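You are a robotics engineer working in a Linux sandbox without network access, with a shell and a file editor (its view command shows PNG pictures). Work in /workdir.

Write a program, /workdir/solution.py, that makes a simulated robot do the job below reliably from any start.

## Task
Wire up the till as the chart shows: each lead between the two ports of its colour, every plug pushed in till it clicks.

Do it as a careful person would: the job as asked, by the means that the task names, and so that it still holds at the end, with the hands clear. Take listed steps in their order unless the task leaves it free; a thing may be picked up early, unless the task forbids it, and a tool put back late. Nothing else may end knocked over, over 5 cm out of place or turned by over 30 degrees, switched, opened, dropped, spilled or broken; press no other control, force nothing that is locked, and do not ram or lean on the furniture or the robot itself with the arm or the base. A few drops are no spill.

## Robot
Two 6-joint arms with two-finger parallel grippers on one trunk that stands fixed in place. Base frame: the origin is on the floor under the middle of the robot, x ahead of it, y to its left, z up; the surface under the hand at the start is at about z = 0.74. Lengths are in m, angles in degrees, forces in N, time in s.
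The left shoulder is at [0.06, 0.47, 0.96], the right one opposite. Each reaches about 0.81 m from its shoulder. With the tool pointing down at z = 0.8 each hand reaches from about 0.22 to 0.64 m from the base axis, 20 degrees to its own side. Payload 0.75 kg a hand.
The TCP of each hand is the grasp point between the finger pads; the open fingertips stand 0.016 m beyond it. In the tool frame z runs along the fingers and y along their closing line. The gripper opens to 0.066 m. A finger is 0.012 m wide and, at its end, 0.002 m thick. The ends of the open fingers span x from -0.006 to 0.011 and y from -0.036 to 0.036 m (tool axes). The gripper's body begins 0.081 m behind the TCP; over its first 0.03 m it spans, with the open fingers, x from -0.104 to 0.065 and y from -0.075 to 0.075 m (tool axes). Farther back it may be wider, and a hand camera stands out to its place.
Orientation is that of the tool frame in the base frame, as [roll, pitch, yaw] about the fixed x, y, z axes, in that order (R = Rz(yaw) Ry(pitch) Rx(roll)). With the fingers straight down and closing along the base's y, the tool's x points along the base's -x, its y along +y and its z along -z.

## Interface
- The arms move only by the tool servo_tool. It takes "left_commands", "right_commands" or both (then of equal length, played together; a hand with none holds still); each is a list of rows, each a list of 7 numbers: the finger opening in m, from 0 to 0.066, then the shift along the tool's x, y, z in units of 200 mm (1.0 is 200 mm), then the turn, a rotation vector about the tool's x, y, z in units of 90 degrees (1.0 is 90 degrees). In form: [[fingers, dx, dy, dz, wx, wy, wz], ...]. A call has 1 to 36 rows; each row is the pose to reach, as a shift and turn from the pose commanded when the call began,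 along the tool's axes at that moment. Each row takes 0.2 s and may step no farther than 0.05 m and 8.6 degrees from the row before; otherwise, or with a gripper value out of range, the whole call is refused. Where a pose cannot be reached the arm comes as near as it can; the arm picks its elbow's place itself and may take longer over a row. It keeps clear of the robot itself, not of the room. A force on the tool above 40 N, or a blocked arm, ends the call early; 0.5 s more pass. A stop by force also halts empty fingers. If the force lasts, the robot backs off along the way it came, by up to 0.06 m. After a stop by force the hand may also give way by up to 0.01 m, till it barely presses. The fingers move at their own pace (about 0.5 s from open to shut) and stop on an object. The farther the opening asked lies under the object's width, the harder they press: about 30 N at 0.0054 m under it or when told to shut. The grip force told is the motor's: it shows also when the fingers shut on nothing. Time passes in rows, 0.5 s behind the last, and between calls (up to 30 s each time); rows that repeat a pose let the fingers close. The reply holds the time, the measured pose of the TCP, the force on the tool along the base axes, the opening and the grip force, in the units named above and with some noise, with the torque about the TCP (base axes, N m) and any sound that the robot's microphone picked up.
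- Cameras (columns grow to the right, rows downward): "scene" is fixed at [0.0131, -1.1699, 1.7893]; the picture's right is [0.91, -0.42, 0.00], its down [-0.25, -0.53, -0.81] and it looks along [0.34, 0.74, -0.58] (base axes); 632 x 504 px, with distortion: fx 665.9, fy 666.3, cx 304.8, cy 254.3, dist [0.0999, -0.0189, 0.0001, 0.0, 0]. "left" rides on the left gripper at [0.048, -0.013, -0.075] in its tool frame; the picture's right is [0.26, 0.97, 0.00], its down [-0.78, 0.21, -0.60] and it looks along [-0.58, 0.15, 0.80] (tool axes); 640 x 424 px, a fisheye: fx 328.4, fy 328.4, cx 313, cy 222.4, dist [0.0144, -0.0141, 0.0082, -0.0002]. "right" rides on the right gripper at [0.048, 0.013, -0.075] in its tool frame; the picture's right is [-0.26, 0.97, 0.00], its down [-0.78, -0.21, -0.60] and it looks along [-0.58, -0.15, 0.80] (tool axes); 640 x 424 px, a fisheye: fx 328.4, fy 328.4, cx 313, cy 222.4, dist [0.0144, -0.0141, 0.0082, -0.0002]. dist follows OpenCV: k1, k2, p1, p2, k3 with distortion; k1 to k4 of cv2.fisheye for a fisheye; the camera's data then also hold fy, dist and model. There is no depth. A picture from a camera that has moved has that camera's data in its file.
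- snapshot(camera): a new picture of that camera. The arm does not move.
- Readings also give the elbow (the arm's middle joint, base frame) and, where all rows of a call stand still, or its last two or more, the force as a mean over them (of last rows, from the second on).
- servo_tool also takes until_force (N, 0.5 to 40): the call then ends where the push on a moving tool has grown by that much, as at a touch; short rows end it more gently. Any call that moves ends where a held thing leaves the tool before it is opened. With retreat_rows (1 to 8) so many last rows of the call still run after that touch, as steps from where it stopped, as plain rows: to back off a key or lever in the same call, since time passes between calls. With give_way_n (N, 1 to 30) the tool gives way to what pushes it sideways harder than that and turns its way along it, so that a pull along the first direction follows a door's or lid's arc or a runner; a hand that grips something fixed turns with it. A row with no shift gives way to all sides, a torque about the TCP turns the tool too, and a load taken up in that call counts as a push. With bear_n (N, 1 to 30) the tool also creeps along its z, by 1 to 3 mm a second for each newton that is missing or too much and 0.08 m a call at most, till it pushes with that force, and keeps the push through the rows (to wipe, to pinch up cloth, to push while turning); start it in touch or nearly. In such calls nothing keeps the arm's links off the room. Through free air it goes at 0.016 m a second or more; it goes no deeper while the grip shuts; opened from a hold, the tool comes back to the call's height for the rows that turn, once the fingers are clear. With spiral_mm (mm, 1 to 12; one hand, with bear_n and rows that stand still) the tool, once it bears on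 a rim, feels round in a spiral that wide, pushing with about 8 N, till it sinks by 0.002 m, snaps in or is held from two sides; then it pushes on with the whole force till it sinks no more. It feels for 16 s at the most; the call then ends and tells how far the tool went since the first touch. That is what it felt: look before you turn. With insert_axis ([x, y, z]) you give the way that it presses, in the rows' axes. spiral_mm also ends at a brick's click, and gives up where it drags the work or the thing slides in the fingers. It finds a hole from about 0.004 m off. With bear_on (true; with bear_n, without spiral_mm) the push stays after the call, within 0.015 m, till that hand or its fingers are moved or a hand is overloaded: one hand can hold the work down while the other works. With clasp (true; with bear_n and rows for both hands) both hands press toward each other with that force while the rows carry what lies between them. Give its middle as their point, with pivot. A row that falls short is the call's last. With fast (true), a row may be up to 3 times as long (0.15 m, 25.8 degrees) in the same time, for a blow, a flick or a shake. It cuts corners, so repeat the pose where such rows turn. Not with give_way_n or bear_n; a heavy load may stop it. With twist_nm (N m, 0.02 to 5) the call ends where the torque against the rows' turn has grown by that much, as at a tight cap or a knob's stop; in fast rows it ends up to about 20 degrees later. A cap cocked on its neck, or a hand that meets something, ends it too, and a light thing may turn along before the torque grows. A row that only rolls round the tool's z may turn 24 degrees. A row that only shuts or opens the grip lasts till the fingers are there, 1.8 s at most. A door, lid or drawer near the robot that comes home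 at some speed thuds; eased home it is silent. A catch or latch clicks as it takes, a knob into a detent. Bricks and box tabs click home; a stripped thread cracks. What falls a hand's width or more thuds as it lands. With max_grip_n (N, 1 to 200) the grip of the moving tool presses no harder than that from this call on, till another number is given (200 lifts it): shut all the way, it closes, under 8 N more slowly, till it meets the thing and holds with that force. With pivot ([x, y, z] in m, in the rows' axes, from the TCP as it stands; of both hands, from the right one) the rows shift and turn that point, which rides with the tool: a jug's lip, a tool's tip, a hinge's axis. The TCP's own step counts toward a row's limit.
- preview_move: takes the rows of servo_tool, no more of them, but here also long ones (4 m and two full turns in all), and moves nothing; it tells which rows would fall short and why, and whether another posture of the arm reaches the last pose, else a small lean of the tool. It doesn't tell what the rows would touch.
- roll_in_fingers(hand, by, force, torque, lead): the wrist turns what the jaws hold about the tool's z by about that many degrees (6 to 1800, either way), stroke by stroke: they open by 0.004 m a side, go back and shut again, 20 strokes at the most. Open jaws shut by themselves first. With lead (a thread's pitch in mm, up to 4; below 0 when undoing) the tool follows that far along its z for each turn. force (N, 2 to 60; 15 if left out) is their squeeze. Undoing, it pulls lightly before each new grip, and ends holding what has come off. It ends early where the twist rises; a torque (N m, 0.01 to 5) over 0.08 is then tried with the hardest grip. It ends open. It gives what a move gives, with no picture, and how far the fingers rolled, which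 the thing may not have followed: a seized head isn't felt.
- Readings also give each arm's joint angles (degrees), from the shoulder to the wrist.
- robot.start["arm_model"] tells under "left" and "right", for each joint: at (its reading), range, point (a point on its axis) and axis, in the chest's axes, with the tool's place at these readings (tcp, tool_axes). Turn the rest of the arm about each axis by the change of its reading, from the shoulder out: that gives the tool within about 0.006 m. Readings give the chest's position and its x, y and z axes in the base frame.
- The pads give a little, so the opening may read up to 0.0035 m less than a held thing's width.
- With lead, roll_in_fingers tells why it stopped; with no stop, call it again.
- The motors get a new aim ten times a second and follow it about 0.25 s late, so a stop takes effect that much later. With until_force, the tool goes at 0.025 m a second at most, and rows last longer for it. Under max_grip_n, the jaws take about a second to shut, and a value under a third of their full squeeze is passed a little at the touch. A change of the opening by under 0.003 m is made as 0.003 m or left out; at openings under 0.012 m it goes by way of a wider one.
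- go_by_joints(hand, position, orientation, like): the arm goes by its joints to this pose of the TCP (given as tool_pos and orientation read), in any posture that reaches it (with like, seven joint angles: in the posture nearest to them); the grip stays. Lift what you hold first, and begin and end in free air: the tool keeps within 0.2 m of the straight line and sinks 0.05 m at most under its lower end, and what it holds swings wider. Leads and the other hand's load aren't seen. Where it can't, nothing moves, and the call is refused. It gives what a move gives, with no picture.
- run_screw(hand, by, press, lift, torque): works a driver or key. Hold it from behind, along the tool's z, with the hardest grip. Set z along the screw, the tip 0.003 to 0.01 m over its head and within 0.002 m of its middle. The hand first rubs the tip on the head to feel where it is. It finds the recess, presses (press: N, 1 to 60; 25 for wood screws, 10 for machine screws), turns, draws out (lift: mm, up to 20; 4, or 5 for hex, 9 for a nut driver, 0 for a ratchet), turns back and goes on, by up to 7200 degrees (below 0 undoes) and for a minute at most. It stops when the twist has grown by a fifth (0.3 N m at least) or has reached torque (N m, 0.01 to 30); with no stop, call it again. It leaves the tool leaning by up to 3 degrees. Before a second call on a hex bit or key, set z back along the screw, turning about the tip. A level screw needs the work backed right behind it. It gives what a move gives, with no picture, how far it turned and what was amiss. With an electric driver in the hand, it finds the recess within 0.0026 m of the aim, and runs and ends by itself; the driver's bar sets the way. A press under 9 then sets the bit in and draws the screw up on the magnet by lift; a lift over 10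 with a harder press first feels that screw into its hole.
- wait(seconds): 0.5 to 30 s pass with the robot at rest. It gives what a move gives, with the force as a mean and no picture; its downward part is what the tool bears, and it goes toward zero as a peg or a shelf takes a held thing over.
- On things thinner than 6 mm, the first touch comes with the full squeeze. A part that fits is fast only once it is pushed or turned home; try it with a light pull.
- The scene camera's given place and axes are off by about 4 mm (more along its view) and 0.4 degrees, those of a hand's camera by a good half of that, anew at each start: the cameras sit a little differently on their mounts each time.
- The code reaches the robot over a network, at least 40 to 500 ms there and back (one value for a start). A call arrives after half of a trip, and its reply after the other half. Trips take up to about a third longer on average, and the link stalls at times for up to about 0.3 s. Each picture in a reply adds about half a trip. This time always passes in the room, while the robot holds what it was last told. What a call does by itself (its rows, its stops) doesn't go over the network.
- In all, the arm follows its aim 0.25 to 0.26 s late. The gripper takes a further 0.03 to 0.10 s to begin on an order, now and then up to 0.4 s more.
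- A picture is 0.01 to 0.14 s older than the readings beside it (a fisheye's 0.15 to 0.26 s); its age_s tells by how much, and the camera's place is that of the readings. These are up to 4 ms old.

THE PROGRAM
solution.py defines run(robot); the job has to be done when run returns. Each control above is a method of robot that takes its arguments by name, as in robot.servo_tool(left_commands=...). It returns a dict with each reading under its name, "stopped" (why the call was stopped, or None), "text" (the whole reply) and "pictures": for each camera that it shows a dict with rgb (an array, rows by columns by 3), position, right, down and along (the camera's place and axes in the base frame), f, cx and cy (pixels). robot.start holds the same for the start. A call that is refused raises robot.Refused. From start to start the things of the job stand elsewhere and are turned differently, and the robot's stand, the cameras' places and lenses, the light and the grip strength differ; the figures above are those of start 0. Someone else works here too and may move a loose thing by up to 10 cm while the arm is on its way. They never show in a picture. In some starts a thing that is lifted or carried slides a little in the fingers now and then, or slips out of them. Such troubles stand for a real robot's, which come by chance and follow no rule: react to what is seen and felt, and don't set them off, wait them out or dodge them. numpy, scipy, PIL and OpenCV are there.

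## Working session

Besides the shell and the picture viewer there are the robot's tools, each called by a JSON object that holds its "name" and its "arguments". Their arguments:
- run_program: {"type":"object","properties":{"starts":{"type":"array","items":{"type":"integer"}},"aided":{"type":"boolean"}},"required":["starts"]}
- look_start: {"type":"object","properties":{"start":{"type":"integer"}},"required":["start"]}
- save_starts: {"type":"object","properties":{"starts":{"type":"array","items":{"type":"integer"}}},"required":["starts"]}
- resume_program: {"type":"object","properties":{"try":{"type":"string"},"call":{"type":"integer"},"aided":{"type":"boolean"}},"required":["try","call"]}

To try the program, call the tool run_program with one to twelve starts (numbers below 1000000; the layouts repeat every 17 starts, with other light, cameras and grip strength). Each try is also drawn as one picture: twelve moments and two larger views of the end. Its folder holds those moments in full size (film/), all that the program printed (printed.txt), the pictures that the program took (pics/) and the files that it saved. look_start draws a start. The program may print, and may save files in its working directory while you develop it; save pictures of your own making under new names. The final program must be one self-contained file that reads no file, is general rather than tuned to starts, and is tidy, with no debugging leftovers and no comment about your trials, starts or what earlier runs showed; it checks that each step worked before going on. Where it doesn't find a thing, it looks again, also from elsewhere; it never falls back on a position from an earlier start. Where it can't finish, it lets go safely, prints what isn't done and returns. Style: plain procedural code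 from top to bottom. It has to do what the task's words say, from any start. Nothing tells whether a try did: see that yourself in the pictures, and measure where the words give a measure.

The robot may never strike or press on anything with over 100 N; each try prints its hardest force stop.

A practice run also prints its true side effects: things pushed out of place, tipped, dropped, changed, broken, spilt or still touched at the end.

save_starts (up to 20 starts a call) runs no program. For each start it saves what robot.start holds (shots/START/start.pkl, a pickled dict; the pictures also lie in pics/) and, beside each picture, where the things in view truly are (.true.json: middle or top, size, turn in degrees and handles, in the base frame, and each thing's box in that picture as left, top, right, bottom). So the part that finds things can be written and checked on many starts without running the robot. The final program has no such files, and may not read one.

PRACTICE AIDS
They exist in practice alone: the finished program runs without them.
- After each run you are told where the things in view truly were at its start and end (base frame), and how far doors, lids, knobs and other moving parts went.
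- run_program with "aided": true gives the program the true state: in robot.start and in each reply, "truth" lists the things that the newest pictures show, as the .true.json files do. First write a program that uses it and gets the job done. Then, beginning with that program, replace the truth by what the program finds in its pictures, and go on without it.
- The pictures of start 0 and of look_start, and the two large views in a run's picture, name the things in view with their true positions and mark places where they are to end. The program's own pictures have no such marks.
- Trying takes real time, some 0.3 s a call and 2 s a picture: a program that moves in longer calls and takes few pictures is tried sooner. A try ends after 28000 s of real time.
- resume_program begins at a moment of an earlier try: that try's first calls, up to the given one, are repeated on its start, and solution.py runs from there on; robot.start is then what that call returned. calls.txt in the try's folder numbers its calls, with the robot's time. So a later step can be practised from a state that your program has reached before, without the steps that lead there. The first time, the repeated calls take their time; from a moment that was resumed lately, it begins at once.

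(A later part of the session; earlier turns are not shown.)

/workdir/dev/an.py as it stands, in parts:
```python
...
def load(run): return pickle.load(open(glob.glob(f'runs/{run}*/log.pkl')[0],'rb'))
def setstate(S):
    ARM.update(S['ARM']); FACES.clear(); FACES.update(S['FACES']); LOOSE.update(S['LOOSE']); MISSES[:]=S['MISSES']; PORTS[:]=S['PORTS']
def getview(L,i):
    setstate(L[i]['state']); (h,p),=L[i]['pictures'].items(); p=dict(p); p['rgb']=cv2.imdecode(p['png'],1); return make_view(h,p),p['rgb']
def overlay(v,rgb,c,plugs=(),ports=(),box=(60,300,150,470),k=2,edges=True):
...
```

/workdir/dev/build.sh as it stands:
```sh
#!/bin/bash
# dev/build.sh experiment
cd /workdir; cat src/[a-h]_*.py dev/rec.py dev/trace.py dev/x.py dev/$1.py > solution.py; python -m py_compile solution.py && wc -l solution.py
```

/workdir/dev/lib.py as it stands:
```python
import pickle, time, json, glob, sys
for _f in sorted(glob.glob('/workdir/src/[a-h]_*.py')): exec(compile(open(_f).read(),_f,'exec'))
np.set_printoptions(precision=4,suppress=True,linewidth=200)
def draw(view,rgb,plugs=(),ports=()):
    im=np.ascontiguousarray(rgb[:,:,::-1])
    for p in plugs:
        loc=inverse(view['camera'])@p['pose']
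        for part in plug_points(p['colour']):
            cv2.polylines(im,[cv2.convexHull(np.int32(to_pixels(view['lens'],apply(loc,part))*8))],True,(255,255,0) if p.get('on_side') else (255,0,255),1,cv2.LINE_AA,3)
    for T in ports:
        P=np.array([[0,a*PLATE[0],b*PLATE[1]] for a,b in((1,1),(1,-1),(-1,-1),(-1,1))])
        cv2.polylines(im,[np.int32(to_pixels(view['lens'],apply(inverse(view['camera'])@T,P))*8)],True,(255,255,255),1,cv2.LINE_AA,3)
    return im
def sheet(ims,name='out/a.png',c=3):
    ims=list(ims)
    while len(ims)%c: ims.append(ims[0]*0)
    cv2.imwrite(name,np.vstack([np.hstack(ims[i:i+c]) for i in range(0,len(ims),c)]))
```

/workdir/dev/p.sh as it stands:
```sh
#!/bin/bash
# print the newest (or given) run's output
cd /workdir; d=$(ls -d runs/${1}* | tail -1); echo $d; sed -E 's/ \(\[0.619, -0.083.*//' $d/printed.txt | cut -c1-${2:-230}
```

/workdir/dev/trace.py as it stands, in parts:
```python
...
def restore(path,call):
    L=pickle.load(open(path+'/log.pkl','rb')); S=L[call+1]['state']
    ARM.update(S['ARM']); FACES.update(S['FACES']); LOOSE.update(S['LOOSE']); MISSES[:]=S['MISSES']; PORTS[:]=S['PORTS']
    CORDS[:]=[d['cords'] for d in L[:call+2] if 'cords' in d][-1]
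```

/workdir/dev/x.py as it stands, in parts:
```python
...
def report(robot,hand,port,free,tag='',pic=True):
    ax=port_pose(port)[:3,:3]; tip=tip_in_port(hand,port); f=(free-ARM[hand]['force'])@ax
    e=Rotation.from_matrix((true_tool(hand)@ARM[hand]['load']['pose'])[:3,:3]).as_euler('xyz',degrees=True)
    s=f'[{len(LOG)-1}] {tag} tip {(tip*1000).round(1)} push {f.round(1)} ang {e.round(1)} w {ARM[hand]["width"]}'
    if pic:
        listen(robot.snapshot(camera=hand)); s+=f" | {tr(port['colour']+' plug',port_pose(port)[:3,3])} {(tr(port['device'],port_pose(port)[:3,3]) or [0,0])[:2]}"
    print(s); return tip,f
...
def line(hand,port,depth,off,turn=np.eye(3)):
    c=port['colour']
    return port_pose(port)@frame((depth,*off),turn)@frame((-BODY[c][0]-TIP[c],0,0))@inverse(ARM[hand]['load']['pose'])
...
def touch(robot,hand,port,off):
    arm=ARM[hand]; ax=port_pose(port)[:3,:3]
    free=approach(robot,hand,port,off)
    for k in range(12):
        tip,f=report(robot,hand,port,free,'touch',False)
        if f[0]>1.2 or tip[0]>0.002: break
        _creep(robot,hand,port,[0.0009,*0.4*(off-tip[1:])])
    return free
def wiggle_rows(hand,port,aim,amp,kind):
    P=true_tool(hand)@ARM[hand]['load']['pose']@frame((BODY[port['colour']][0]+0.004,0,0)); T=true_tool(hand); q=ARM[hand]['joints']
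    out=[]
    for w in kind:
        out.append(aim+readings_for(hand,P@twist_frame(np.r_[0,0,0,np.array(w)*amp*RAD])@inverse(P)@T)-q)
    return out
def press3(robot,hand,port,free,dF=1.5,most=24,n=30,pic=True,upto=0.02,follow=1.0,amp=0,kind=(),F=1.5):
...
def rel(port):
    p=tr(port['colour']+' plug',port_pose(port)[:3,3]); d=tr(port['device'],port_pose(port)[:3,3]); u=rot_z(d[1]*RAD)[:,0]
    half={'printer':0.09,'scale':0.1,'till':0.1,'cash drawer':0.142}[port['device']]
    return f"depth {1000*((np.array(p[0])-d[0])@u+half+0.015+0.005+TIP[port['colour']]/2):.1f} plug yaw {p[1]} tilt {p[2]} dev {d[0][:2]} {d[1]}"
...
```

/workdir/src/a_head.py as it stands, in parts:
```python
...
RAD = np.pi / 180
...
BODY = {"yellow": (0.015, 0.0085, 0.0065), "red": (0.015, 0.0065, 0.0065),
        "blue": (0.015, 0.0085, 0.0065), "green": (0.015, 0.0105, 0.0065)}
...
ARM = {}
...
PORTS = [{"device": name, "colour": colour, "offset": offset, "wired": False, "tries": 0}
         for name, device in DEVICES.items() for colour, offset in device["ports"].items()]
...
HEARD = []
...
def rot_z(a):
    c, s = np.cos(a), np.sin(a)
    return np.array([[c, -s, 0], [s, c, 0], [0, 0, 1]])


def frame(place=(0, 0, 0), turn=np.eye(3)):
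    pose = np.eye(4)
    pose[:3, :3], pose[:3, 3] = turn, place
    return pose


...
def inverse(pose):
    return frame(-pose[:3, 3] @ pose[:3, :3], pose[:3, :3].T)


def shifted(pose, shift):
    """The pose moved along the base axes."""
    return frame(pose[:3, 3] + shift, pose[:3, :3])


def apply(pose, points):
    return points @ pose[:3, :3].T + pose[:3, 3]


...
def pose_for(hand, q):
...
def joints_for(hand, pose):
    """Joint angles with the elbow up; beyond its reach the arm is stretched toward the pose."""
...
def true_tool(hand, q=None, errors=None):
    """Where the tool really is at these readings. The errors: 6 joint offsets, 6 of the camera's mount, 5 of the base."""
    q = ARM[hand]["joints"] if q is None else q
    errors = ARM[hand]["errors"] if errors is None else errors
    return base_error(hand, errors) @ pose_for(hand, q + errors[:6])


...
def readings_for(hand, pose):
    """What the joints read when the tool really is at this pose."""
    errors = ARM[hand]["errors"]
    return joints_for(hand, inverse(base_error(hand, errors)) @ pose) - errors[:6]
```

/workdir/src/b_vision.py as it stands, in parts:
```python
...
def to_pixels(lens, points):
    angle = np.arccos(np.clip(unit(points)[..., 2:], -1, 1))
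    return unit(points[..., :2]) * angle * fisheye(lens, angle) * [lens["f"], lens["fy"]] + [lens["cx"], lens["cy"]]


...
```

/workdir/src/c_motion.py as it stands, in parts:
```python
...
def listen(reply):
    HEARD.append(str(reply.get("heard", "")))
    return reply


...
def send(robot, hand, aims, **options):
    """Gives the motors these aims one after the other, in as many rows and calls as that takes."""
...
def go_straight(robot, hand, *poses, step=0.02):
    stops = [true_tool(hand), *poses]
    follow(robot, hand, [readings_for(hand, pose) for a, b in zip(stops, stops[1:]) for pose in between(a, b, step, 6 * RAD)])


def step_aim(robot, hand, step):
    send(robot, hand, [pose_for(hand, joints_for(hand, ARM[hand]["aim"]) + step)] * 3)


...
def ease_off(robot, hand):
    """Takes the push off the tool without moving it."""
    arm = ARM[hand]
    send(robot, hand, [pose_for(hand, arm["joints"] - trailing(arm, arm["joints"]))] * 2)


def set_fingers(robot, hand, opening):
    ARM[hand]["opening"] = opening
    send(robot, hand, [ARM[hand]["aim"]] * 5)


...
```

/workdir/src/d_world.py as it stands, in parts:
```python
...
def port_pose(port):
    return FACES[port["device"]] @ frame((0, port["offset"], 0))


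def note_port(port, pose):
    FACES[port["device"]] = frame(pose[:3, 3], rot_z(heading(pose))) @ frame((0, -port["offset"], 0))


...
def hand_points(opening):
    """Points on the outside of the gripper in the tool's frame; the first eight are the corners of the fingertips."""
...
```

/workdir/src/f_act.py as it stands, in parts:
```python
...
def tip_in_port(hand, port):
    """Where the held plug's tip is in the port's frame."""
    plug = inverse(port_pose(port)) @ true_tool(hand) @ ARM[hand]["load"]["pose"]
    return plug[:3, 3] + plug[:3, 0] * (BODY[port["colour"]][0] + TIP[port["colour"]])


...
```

View /workdir/out/a.png

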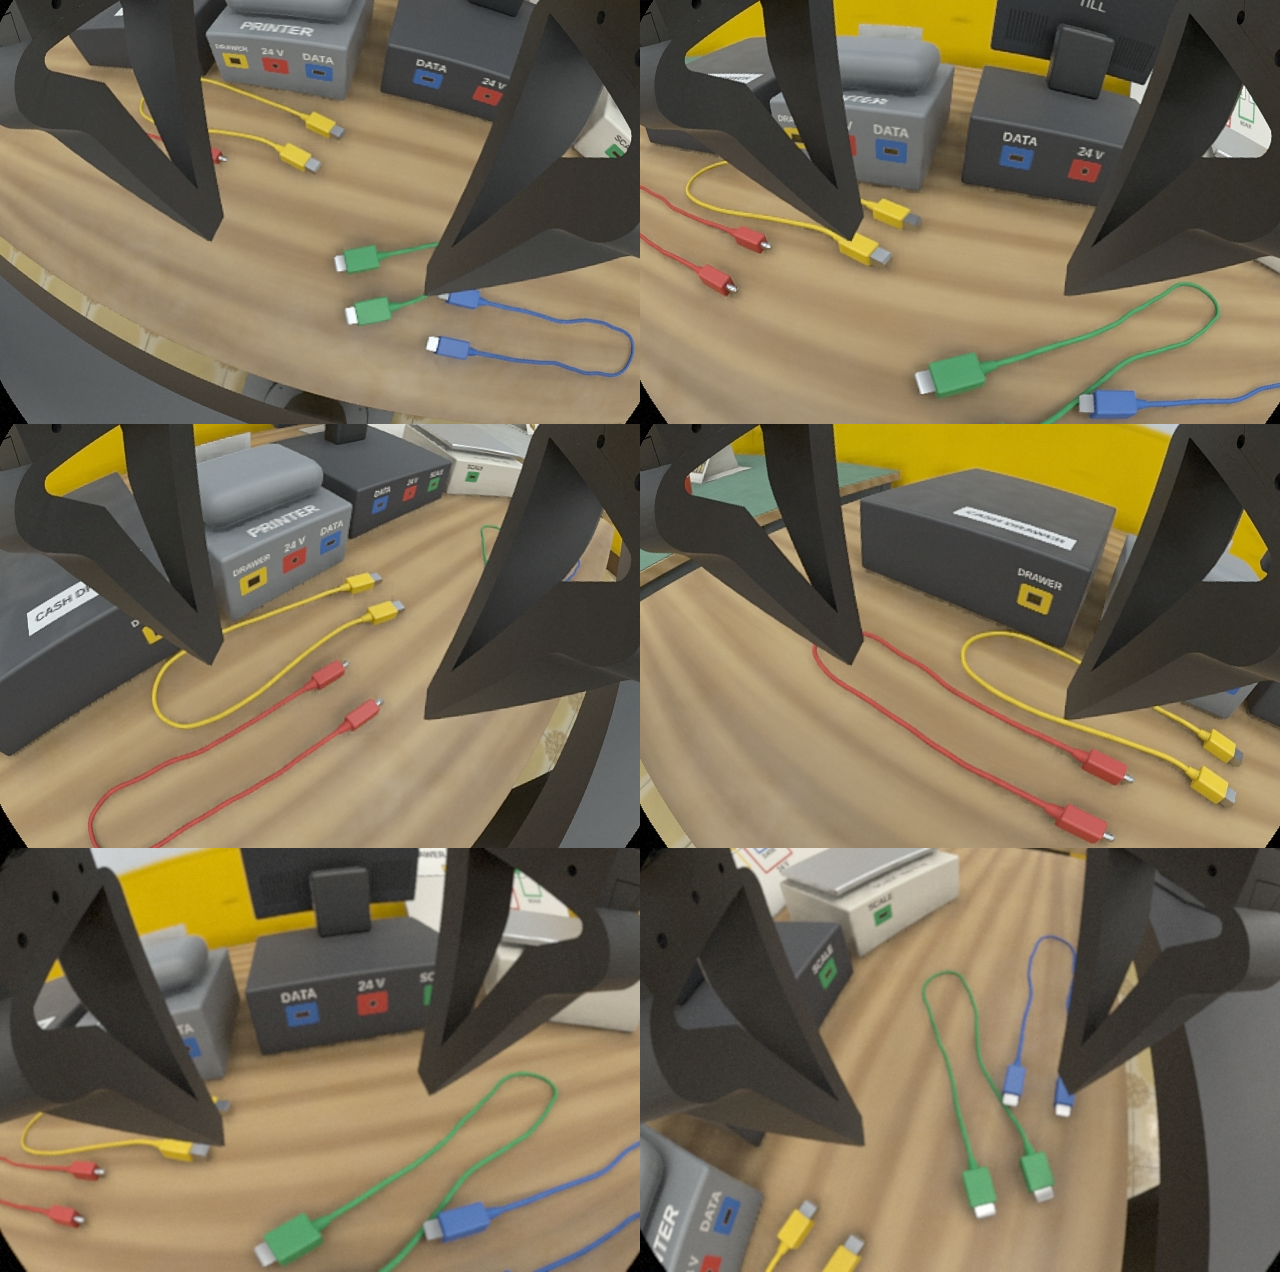

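```bash
cd /workdir && cat >> dev/x.py <<'E'
def rock(robot,hand,port,free,axis,amp,n=2,tag=''):
    arm=ARM[hand]; aim=joints_for(hand,arm['aim']); before=tip_in_port(hand,port); HEARD.clear()
    rows=wiggle_rows(hand,port,aim,amp,[np.array(axis)*s for s in [1,1,-1,-1]*n])
    send(robot,hand,[pose_for(hand,q) for q in rows]+[pose_for(hand,aim)]*3)
    tip,f=report(robot,hand,port,free,f'ROCK {axis} {amp}',False); snap=any('snap' in s for s in HEARD)
    listen(robot.snapshot(camera=hand)); print('      ',rel(port))
    moved=max(tip[0]-before[0],0)
    step_aim(robot,hand,readings_for(hand,shifted(true_tool(hand),port_pose(port)[:3,0]*moved))-arm['joints'])
    return snap
E
cat > dev/e13.py <<'E'
def main(robot):
    restore('/workdir/runs/013_start0',41); hand='right'; arm=ARM[hand]
    port=[p for p in PORTS if p['colour']=='green' and p['device']=='till'][0]
    note_port(port,frame((0.52205,-0.1570,0.7858),rot_z(0.0*RAD))); off=np.zeros(2)
    go_straight(robot,hand,line(hand,port,-0.014,off),step=0.004)
    free=touch(robot,hand,port,off)
    press3(robot,hand,port,free,most=8,n=30,pic=False); listen(robot.snapshot(camera=hand)); print('      ',rel(port))
    for axis,amp in [((0,0,1),1.5)]*2+[((0,0,1),3)]*3+[((1,0,0),3)]*2+[((0,1,0),4)]*2:
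        if rock(robot,hand,port,free,axis,amp): break
    ease_off(robot,hand); report(robot,hand,port,free,'eased')
    set_fingers(robot,hand,0.026); report(robot,hand,port,free,'opened'); print(rel(port))
E
dev/build.sh e13
```

```text
1487 solution.py
```

{"name": "resume_program", "arguments": {"try": "013_start0", "call": 41, "aided": true}}

```text
start 0: the program ran to its end; ended at 207 s after 46 calls; force stops 0; side effects: none; picture: runs/021_start0/film.png
truly, at the start (base frame, m): yellow lead middle [0.45, 0.235, 0.743]; yellow plug middle [0.405, 0.101, 0.746], turned 164.0 degrees; yellow plug middle [0.451, 0.087, 0.746], turned 164.0 degrees; red lead middle [0.376, 0.342, 0.743]; red plug middle [0.338, 0.202, 0.746], turned 174.0 degrees; red plug middle [0.386, 0.197, 0.746], turned 175.0 degrees; blue lead middle [0.28, -0.233, 0.743]; blue plug middle [0.259, -0.089, 0.746], turned -1.0 degrees; blue plug middle [0.307, -0.09, 0.746], turned -1.0 degrees; green lead middle [0.364, -0.125, 0.743]; green plug middle [0.276, -0.01, 0.746], turned 26.0 degrees; green plug middle [0.319, 0.011, 0.746], turned 26.0 degrees; receipt printer middle [0.582, 0.152, 0.807], turned -90.0 degrees; till computer middle [0.619, -0.083, 0.868], turned -90.0 degrees
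truly, at the end (base frame, m): yellow lead middle [0.45, 0.235, 0.743]; yellow plug middle [0.405, 0.101, 0.746], turned 164.0 degrees; yellow plug middle [0.451, 0.087, 0.746], turned 164.0 degrees; red lead middle [0.376, 0.342, 0.743]; red plug middle [0.338, 0.202, 0.746], turned 174.0 degrees; red plug middle [0.386, 0.197, 0.746], turned 175.0 degrees; blue lead middle [0.279, -0.233, 0.743]; blue plug middle [0.259, -0.089, 0.746], turned -1.0 degrees; blue plug middle [0.306, -0.091, 0.747], turned -1.0 degrees; green lead middle [0.353, -0.163, 0.748]; green plug middle [0.278, -0.013, 0.746], turned 28.0 degrees; green plug middle [0.498, -0.154, 0.781], turned -90.0 degrees; till computer middle [0.62, -0.083, 0.868], turned -89.0 degrees; counter scale middle [0.572, -0.367, 0.788], turned -115.0 degrees; receipt printer middle [0.582, 0.152, 0.807], turned -90.0 degrees; cash drawer middle [0.638, 0.382, 0.785], turned -91.0 degrees
  0.1  0.1] w 0.0198
[10] F 4.5 dq [-0.49  0.49 -0.28 -0.56 -0.59  0.33] tip [1.  0.6 0.8] push [ 4.1  1.2 -0.1] ang [-0.3  0.2  0.1] w 0.0198
[11] F 6.0 dq [-0.61  0.4  -0.33 -0.62 -0.53 -0.06] tip [1.7 0.5 0.7] push [-0.2 -3.9 -0.5] ang [-0.2  0.2 -0.2] w 0.0198
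[12] F 6.0 dq [-0.65  0.43 -0.41 -0.55 -0.53 -0.25] tip [1.9 0.4 0.6] push [ 0.5 -3.4 -1.6] ang [-0.2  0.2 -0.3] w 0.0198
[13] F 7.5 dq [-0.77  0.36 -0.44 -0.69 -0.59 -0.19] tip [2.4 0.2 0.6] push [ 3.9 -1.3 -0.4] ang [-0.1  0.2 -0.3] w 0.0198
[14] F 9.0 dq [-0.85  0.32 -0.49 -1.17 -0.72  0.34] tip [2.6 0.1 0.5] push [8.  1.2 0. ] ang [-0.2  0.4 -0.1] w 0.0198
       depth 2.5 plug yaw 0.0 tilt 88 dev [0.619, -0.083] 0.0
[16] ROCK (0, 0, 1) 1.5 tip [4.  0.  0.6] push [ 4.8 -1.9 -2. ] ang [-0.1  0.1 -0.2] w 0.0198
       depth 4.5 plug yaw 0.0 tilt 89 dev [0.619, -0.083] 0.0
[19] ROCK (0, 0, 1) 1.5 tip [ 5.2  0.2 -1.1] push [ -5.1 -11.7  -2.3] ang [-0.2  0.1 -0.6] w 0.0198
       depth 4.5 plug yaw -1.0 tilt 91 dev [0.619, -0.083] 0.0
[22] ROCK (0, 0, 1) 3 tip [ 6.   0.3 -3.4] push [ -5.8 -13.7  -4.5] ang [-0.4  0.3 -0.7] w 0.0198
       depth 5.5 plug yaw -1.0 tilt 96 dev [0.619, -0.083] 0.0
[25] ROCK (0, 0, 1) 3 tip [ 6.5 -0.1 -3.3] push [-1.3 -7.6  0.5] ang [-0.5  0.3 -0.7] w 0.0198
       depth 5.5 plug yaw -1.0 tilt 95 dev [0.619, -0.083] 0.0
[28] ROCK (0, 0, 1) 3 tip [ 7.5 -0.  -3.4] push [-1.9 -8.8 -1.4] ang [-0.5  0.3 -0.3] w 0.0198
       depth 5.5 plug yaw 0.0 tilt 95 dev [0.619, -0.083] 0.0
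[31] ROCK (1, 0, 0) 3 tip [ 8.5 -0.2 -4.3] push [ -5.8 -13.7  -5.5] ang [-0.8  0.2 -0.1] w 0.0198
       depth 5.5 plug yaw 0.0 tilt 96 dev [0.619, -0.083] 0.0
[34] ROCK (1, 0, 0) 3 tip [ 9.2 -0.2 -4.4] push [ -6.6 -13.5  -3.5] ang [-1.   0.5 -0.1] w 0.0198
       depth 5.5 plug yaw 0.0 tilt 95 dev [0.619, -0.083] 0.0
[37] ROCK (0, 1, 0) 4 tip [ 8.8 -0.4 -5.4] push [ 2.5 -3.2  7. ] ang [-0.4  0.2  0.5] w 0.0198
       depth 3.3 plug yaw 0.0 tilt 97 dev [0.619, -0.083] 1.0
[40] ROCK (0, 1, 0) 4 tip [ 8.9 -0.4 -6.2] push [ 1.1 -4.   8.7] ang [-0.3  0.2  0.5] w 0.0198
       depth 1.3 plug yaw 0.0 tilt 99 dev [0.62, -0.083] 1.0
[43] eased tip [ 9.  -0.4 -6.3] push [-3.1 -3.1 -0.8] ang [-0.3  0.3  0.3] w 0.0198 | ([0.498, -0.154, 0.781], 0.0, 99, [0.771, 0.791]) ([0.62, -0.083, 0.868], 1.0)
[45] opened tip [ 9.2 -0.2 -6.5] push [-5. -5. -1.] ang [-0.4  0.4  0.3] w 0.0258 | ([0.498, -0.154, 0.781], 0.0, 99, [0.771, 0.791]) ([0.62, -0.083, 0.868], 1.0)
depth 1.3 plug yaw 0.0 tilt 99 dev [0.62, -0.083] 1.0
```

```bash
cd /workdir && dev/p.sh 021 170 | head -24
```

```text
runs/021_start0
[5] touch tip [-1.8 -0.1  0. ] push [ 0.3  0.1 -0. ] ang [-0.2 -0.1 -0. ] w 0.0198
[6] touch tip [-1.1 -0.3 -0.3] push [ 0.3 -0.  -0.2] ang [-0.2 -0.1 -0. ] w 0.0198
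[7] touch tip [-0.5 -0.5  0.3] push [-0.3 -0.5  0.5] ang [-0.2 -0.1 -0. ] w 0.0198
[8] touch tip [0.8 0.4 0.7] push [ 1.5  0.6 -1. ] ang [-0.2 -0.1 -0.1] w 0.0198
[8] F 1.5 dq [-0.27  0.7  -0.5   0.34 -0.05 -0.62] tip [0.8 0.4 0.7] push [ 1.5  0.6 -1. ] ang [-0.2 -0.1 -0.1] w 0.0198
[9] F 3.0 dq [-0.36  0.6  -0.39 -0.18 -0.26 -0.02] tip [1.  0.7 0.8] push [ 2.1  0.4 -0.2] ang [-0.2  0.1  0.1] w 0.0198
[10] F 4.5 dq [-0.49  0.49 -0.28 -0.56 -0.59  0.33] tip [1.  0.6 0.8] push [ 4.1  1.2 -0.1] ang [-0.3  0.2  0.1] w 0.0198
[11] F 6.0 dq [-0.61  0.4  -0.33 -0.62 -0.53 -0.06] tip [1.7 0.5 0.7] push [-0.2 -3.9 -0.5] ang [-0.2  0.2 -0.2] w 0.0198
[12] F 6.0 dq [-0.65  0.43 -0.41 -0.55 -0.53 -0.25] tip [1.9 0.4 0.6] push [ 0.5 -3.4 -1.6] ang [-0.2  0.2 -0.3] w 0.0198
[13] F 7.5 dq [-0.77  0.36 -0.44 -0.69 -0.59 -0.19] tip [2.4 0.2 0.6] push [ 3.9 -1.3 -0.4] ang [-0.1  0.2 -0.3] w 0.0198
[14] F 9.0 dq [-0.85  0.32 -0.49 -1.17 -0.72  0.34] tip [2.6 0.1 0.5] push [8.  1.2 0. ] ang [-0.2  0.4 -0.1] w 0.0198
       depth 2.5 plug yaw 0.0 tilt 88 dev [0.619, -0.083] 0.0
[16] ROCK (0, 0, 1) 1.5 tip [4.  0.  0.6] push [ 4.8 -1.9 -2. ] ang [-0.1  0.1 -0.2] w 0.0198
       depth 4.5 plug yaw 0.0 tilt 89 dev [0.619, -0.083] 0.0
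[19] ROCK (0, 0, 1) 1.5 tip [ 5.2  0.2 -1.1] push [ -5.1 -11.7  -2.3] ang [-0.2  0.1 -0.6] w 0.0198
       depth 4.5 plug yaw -1.0 tilt 91 dev [0.619, -0.083] 0.0
[22] ROCK (0, 0, 1) 3 tip [ 6.   0.3 -3.4] push [ -5.8 -13.7  -4.5] ang [-0.4  0.3 -0.7] w 0.0198
       depth 5.5 plug yaw -1.0 tilt 96 dev [0.619, -0.083] 0.0
[25] ROCK (0, 0, 1) 3 tip [ 6.5 -0.1 -3.3] push [-1.3 -7.6  0.5] ang [-0.5  0.3 -0.7] w 0.0198
       depth 5.5 plug yaw -1.0 tilt 95 dev [0.619, -0.083] 0.0
[28] ROCK (0, 0, 1) 3 tip [ 7.5 -0.  -3.4] push [-1.9 -8.8 -1.4] ang [-0.5  0.3 -0.3] w 0.0198
       depth 5.5 plug yaw 0.0 tilt 95 dev [0.619, -0.083] 0.0
[31] ROCK (1, 0, 0) 3 tip [ 8.5 -0.2 -4.3] push [ -5.8 -13.7  -5.5] ang [-0.8  0.2 -0.1] w 0.0198
```

```bash
cd /workdir && cat > dev/t33.py <<'E'
exec(open('dev/an.py').read())
ims=[]; C={}
for a in sys.argv[1:]:
    run,i=a.split(':'); L=C.get(run) or C.setdefault(run,load(run)); i=int(i)
    v,rgb=getview(L,i); setstate(L[i+1]['state']); h=v['hand']; ld=ARM[h]['load']; c=ld['colour']; T=true_tool(h,v['joints'])
    box=(85,315,235,395); k=3
    im=overlay(v,rgb,c,[],[],box=box,k=k,edges=True)
    P=hand_points(2*BODY[c][1])[:56]+[0,ld['pose'][1,3],0]
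    for s in (0,1):
        px=to_pixels(v['lens'],apply(inverse(v['camera'])@T,P[s::2]))
        cv2.polylines(im,[cv2.convexHull(np.int32(((px-[box[2],box[0]]+0.5)*k-0.5)*8))],True,(0,255,255),1,cv2.LINE_AA,3)
    ims.append(im)
sheet(ims,c=3)
E
python dev/t33.py 013:39 013:247 012:38
```

```text
(no output)
```

View /workdir/out/a.png

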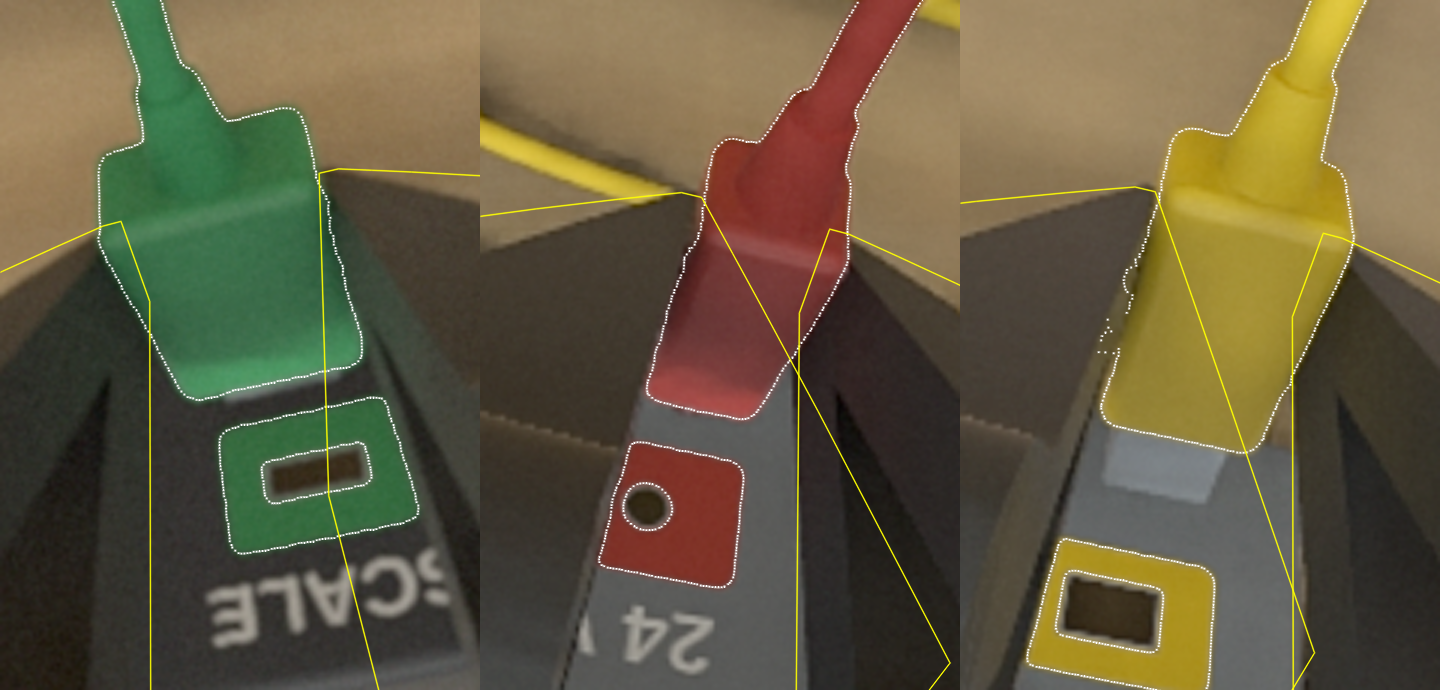

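```bash
cd /workdir; ls; ls src dev; wc -l src/*; cat src/a_head.py
```

```text
__pycache__
dev
out
pics
runs
shots
solution.py
src
start0
dev:
an.py
base.py
base2.py
build.sh
cam.py
col.py
e1.py
e10.py
e11.py
e12.py
e13.py
e2.py
e3.py
e4.py
e5.py
e6.py
e7.py
e8.py
e9.py
err0.py
full.py
geo.py
kin.py
lib.py
mont.py
p.sh
rec.py
sheet.py
t1.py
t10.py
t11.py
t12.py
t13.py
t14.py
t15.py
t16.py
t17.py
t18.py
t19.py
t2.py
t20.py
t21.py
t22.py
t23.py
t24.py
t25.py
t26.py
t27.py
t28.py
t29.py
t3.py
t30.py
t31.py
t32.py
t33.py
t4.py
t5.py
t6.py
t7.py
t8.py
t9.py
trace.py
vis.py
x.py
zoom.py

src:
a_head.py
b_vision.py
c_motion.py
d_world.py
e_plan.py
f_act.py
g_main.py
  212 src/a_head.py
  350 src/b_vision.py
  111 src/c_motion.py
  165 src/d_world.py
  140 src/e_plan.py
  243 src/f_act.py
   68 src/g_main.py
 1289 total
"""Wire up the till: each of the four leads goes between the two ports of its colour."""
import itertools

import cv2
import numpy as np
from scipy import ndimage
from scipy.optimize import least_squares
from scipy.spatial.transform import Rotation

HANDS = ("left", "right")
COLOURS = ("yellow", "red", "blue", "green")
TABLE_Z = 0.74
PORT_Z = 0.7853
RAD = np.pi / 180

# A plug's frame lies in the middle of its body: x toward the tip, y across its wide side.
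BODY = {"yellow": (0.015, 0.0085, 0.0065), "red": (0.015, 0.0065, 0.0065),
        "blue": (0.015, 0.0085, 0.0065), "green": (0.015, 0.0105, 0.0065)}
TIP = {"yellow": 0.013, "red": 0.010, "blue": 0.009, "green": 0.009}
ROUNDING = 0.0023
BOOT = (0.010, 0.0046, 0.003)  # length, radius at the body, radius at the cord

# A port's frame lies in the middle of its coloured plate: x into the device, z up.
PLATE = (0.01485, 0.01085, 0.0036)  # half width, half height, corner radius
HOLE = {"yellow": (0.0073, 0.0054, 0.0002), "red": (0.0038, 0.0039, 0.0037),
        "blue": (0.0073, 0.0037, 0.0002), "green": (0.0084, 0.0038, 0.0002)}

# The devices from left to right, as on the chart. Ports: how far left of the middle of the face they lie.
# Boxes: from and to behind the face, half width, top.
DEVICES = {"cash drawer": {"ports": {"yellow": -0.085}, "boxes": [(0, 0.285, 0.125, 0.83)]},
           "printer": {"ports": {"yellow": 0.05, "red": 0.0, "blue": -0.05},
                       "boxes": [(0, 0.18, 0.08, 0.825), (0.028, 0.18, 0.068, 0.87)]},
           "till": {"ports": {"blue": 0.07, "red": 0.0, "green": -0.07},
                    "boxes": [(0, 0.2, 0.12, 0.822), (0.1, 0.2, 0.125, 1.0)]},
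           "scale": {"ports": {"green": 0.055}, "boxes": [(0, 0.2, 0.105, 0.836)]}}
DECK = (0.166, 0.833)  # front edge and top of the deck that carries the arms

WOOD = np.array([130.0, 104.0, 72.0])
HUE = {"yellow": (41, 66, 0.55), "red": (-18, 13, 0.42),  # from, to, least saturation
       "blue": (205, 240, 0.42), "green": (110, 165, 0.36)}
TINT = {"yellow": (0, 1, -1.2), "red": (1, -1.15, 0), "blue": (-0.5, -0.5, 1), "green": (-1, 1, 0)}

# By how much each joint reads beyond its aim after turning up, and after turning down.
LAG = np.array([[-0.14, -0.55, -0.42, -0.04, -0.05, -0.1], [0.14, 1.55, 0.4, 0.04, 0.22, 0.1]]) * RAD
STIFFNESS = np.array([170, 200, 370, 75, 160, 20])  # N m per radian
JOINT_RANGE = np.array([[-170, -100, 28, -110, 10, -168], [170, 67, 170, 110, 122, 168]])

PAD = np.array([0.003, 0.0, 0.012])  # the spot between the fingertips that holds a plug, in the tool's frame
SIDE = {"left": 1, "right": -1}
ORDER = ("yellow", "green", "red", "blue")

# Where the left hand looks from (x, y, z, heading, tilt); the right hand's posts are their mirror images.
POSTS = [(0.28, 0.03, 0.96, 0, -10), (0.31, 0.02, 0.88, -10, 20), (0.33, -0.02, 0.93, 60, 0),
         (0.33, 0.28, 0.93, -60, 0), (0.31, 0.28, 0.88, 10, 20), (0.28, 0.25, 0.96, 0, -10),
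         (0.3, 0.15, 0.9, 0, 25), (0.3, 0.36, 0.92, 20, 10), (0.26, 0.15, 0.93, 30, -20), (0.33, 0.14, 0.9, -30, 0)]
# Where the tip is aimed across a port, try after try.
AIM_OFFSETS = [(0, 0), (0, 0), (0, 0.0012), (0, -0.0012), (0.0012, 0), (-0.0012, 0), (0, 0.0022), (0, -0.0022)]

ARM = {}
FACES = {}  # each device's face, as a frame like that of a port
PORTS = [{"device": name, "colour": colour, "offset": offset, "wired": False, "tries": 0}
         for name, device in DEVICES.items() for colour, offset in device["ports"].items()]
LOOSE = {colour: [] for colour in COLOURS}  # the plugs on the table, the latest seen first
CELL = 0.002
GRID = np.stack(np.meshgrid(np.arange(0.1, 0.7, CELL), np.arange(-0.6, 0.6, CELL), TABLE_Z + 0.002, indexing="ij"), -1)[:, :, 0]
CORDS = np.zeros(GRID.shape[:2], int)  # for each cell of the table: 0, or the number of the colour lying there
MISSES = []  # grips that have failed, with the pose of the plug
HEARD = []


# ---------------------------------------------------------------- geometry

def rot_x(a):
    c, s = np.cos(a), np.sin(a)
    return np.array([[1, 0, 0], [0, c, -s], [0, s, c]])


def rot_y(a):
    c, s = np.cos(a), np.sin(a)
    return np.array([[c, 0, s], [0, 1, 0], [-s, 0, c]])


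def rot_z(a):
    c, s = np.cos(a), np.sin(a)
    return np.array([[c, -s, 0], [s, c, 0], [0, 0, 1]])


def frame(place=(0, 0, 0), turn=np.eye(3)):
    pose = np.eye(4)
    pose[:3, :3], pose[:3, 3] = turn, place
    return pose


def twist_frame(twist):
    return frame(twist[:3], cv2.Rodrigues(np.array(twist[3:], float))[0])


def frame_twist(pose):
    return np.r_[pose[:3, 3], Rotation.from_matrix(pose[:3, :3]).as_rotvec()]


def inverse(pose):
    return frame(-pose[:3, 3] @ pose[:3, :3], pose[:3, :3].T)


def shifted(pose, shift):
    """The pose moved along the base axes."""
    return frame(pose[:3, 3] + shift, pose[:3, :3])


def apply(pose, points):
    return points @ pose[:3, :3].T + pose[:3, 3]


def heading(pose):
    return np.arctan2(pose[1, 0], pose[0, 0])


def gap(a, b):
    return np.linalg.norm(a[:3, 3] - b[:3, 3])


def unit(v):
    return v / (np.linalg.norm(v, axis=-1, keepdims=True) + 1e-12)


# ---------------------------------------------------------------- the arms' kinematics

def read_pose(reply, hand):
    turn = Rotation.from_euler("xyz", reply[hand + "_orientation"], degrees=True)
    return frame(reply[hand + "_tool_pos"], turn.as_matrix())


def camera_pose(picture):
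    u, _, v = np.linalg.svd(np.array([picture["right"], picture["down"], picture["along"]]).T)
    return frame(picture["position"], u @ v)


def set_up_arm(start, hand):
    model = start["arm_model"][hand]
    shoulder, elbow, wrist = np.array(model["point"])[[1, 3, 5]]
    upper = elbow - shoulder
    arm = ARM[hand] = {
        "sign": np.sign(model["axis"][0][2]),
        "shoulder": shoulder + start["chest position"],
        "upper": np.linalg.norm(upper),
        "fore": np.linalg.norm(wrist - elbow),
        "tool": np.linalg.norm(model["tcp"] - wrist),
        "crank": np.arctan2(np.hypot(*upper[:2]), upper[2]) - model["at"][1] * RAD,
        "errors": np.zeros(17),
        "gain": wood_gain(start["pictures"][hand]["rgb"]),
        "opening": 0.066,
        "width": 0.066,
        "load": None,
        "aim": read_pose(start, hand),
        "way": np.ones(6)}
    arm["mount"] = inverse(arm["aim"]) @ camera_pose(start["pictures"][hand])
    arm["joints"] = joints_for(hand, arm["aim"])


def pose_for(hand, q):
    arm = ARM[hand]
    s, turn = arm["sign"], rot_z(arm["sign"] * q[0])
    place = arm["shoulder"] + (turn @ rot_y(q[1] + arm["crank"]))[:, 2] * arm["upper"]
    turn = turn @ rot_y(q[1] + q[2])
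    place = place + turn[:, 2] * arm["fore"]
    turn = turn @ rot_z(s * q[3]) @ rot_y(q[4]) @ rot_z(s * q[5])
    return frame(place + turn[:, 2] * arm["tool"], turn)


def joints_for(hand, pose):
    """Joint angles with the elbow up; beyond its reach the arm is stretched toward the pose."""
    arm = ARM[hand]
    s, a, b = arm["sign"], arm["upper"], arm["fore"]
    wrist = pose[:3, 3] - pose[:3, 2] * arm["tool"] - arm["shoulder"]
    waist = np.arctan2(wrist[1], wrist[0])
    bend = np.arccos(np.clip((wrist @ wrist - a * a - b * b) / (2 * a * b), -1, 1))
    lean = np.arctan2(np.hypot(*wrist[:2]), wrist[2]) - np.arctan2(b * np.sin(bend), a + b * np.cos(bend))
    m = (rot_z(waist) @ rot_y(lean + bend)).T @ pose[:3, :3]
    return np.array([s * waist, lean - arm["crank"], bend + arm["crank"], s * np.arctan2(m[1, 2], m[0, 2]),
                     np.arccos(np.clip(m[2, 2], -1, 1)), s * np.arctan2(m[2, 1], -m[2, 0])])


def base_error(hand, errors):
    shoulder = frame(ARM[hand]["shoulder"])
    return shoulder @ twist_frame(np.r_[errors[12:], 0]) @ inverse(shoulder)


def true_tool(hand, q=None, errors=None):
    """Where the tool really is at these readings. The errors: 6 joint offsets, 6 of the camera's mount, 5 of the base."""
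    q = ARM[hand]["joints"] if q is None else q
    errors = ARM[hand]["errors"] if errors is None else errors
    return base_error(hand, errors) @ pose_for(hand, q + errors[:6])


def true_camera(hand, q, errors=None):
    errors = ARM[hand]["errors"] if errors is None else errors
    return true_tool(hand, q, errors) @ ARM[hand]["mount"] @ twist_frame(errors[6:12])


def jacobian(hand, point):
    """How a point in the tool's frame moves with each joint."""
    q = ARM[hand]["joints"]
    return np.array([apply(true_tool(hand, q + d), point) - apply(true_tool(hand), point) for d in np.eye(6) * 1e-5]).T / 1e-5


def readings_for(hand, pose):
    """What the joints read when the tool really is at this pose."""
    errors = ARM[hand]["errors"]
    return joints_for(hand, inverse(base_error(hand, errors)) @ pose) - errors[:6]
```

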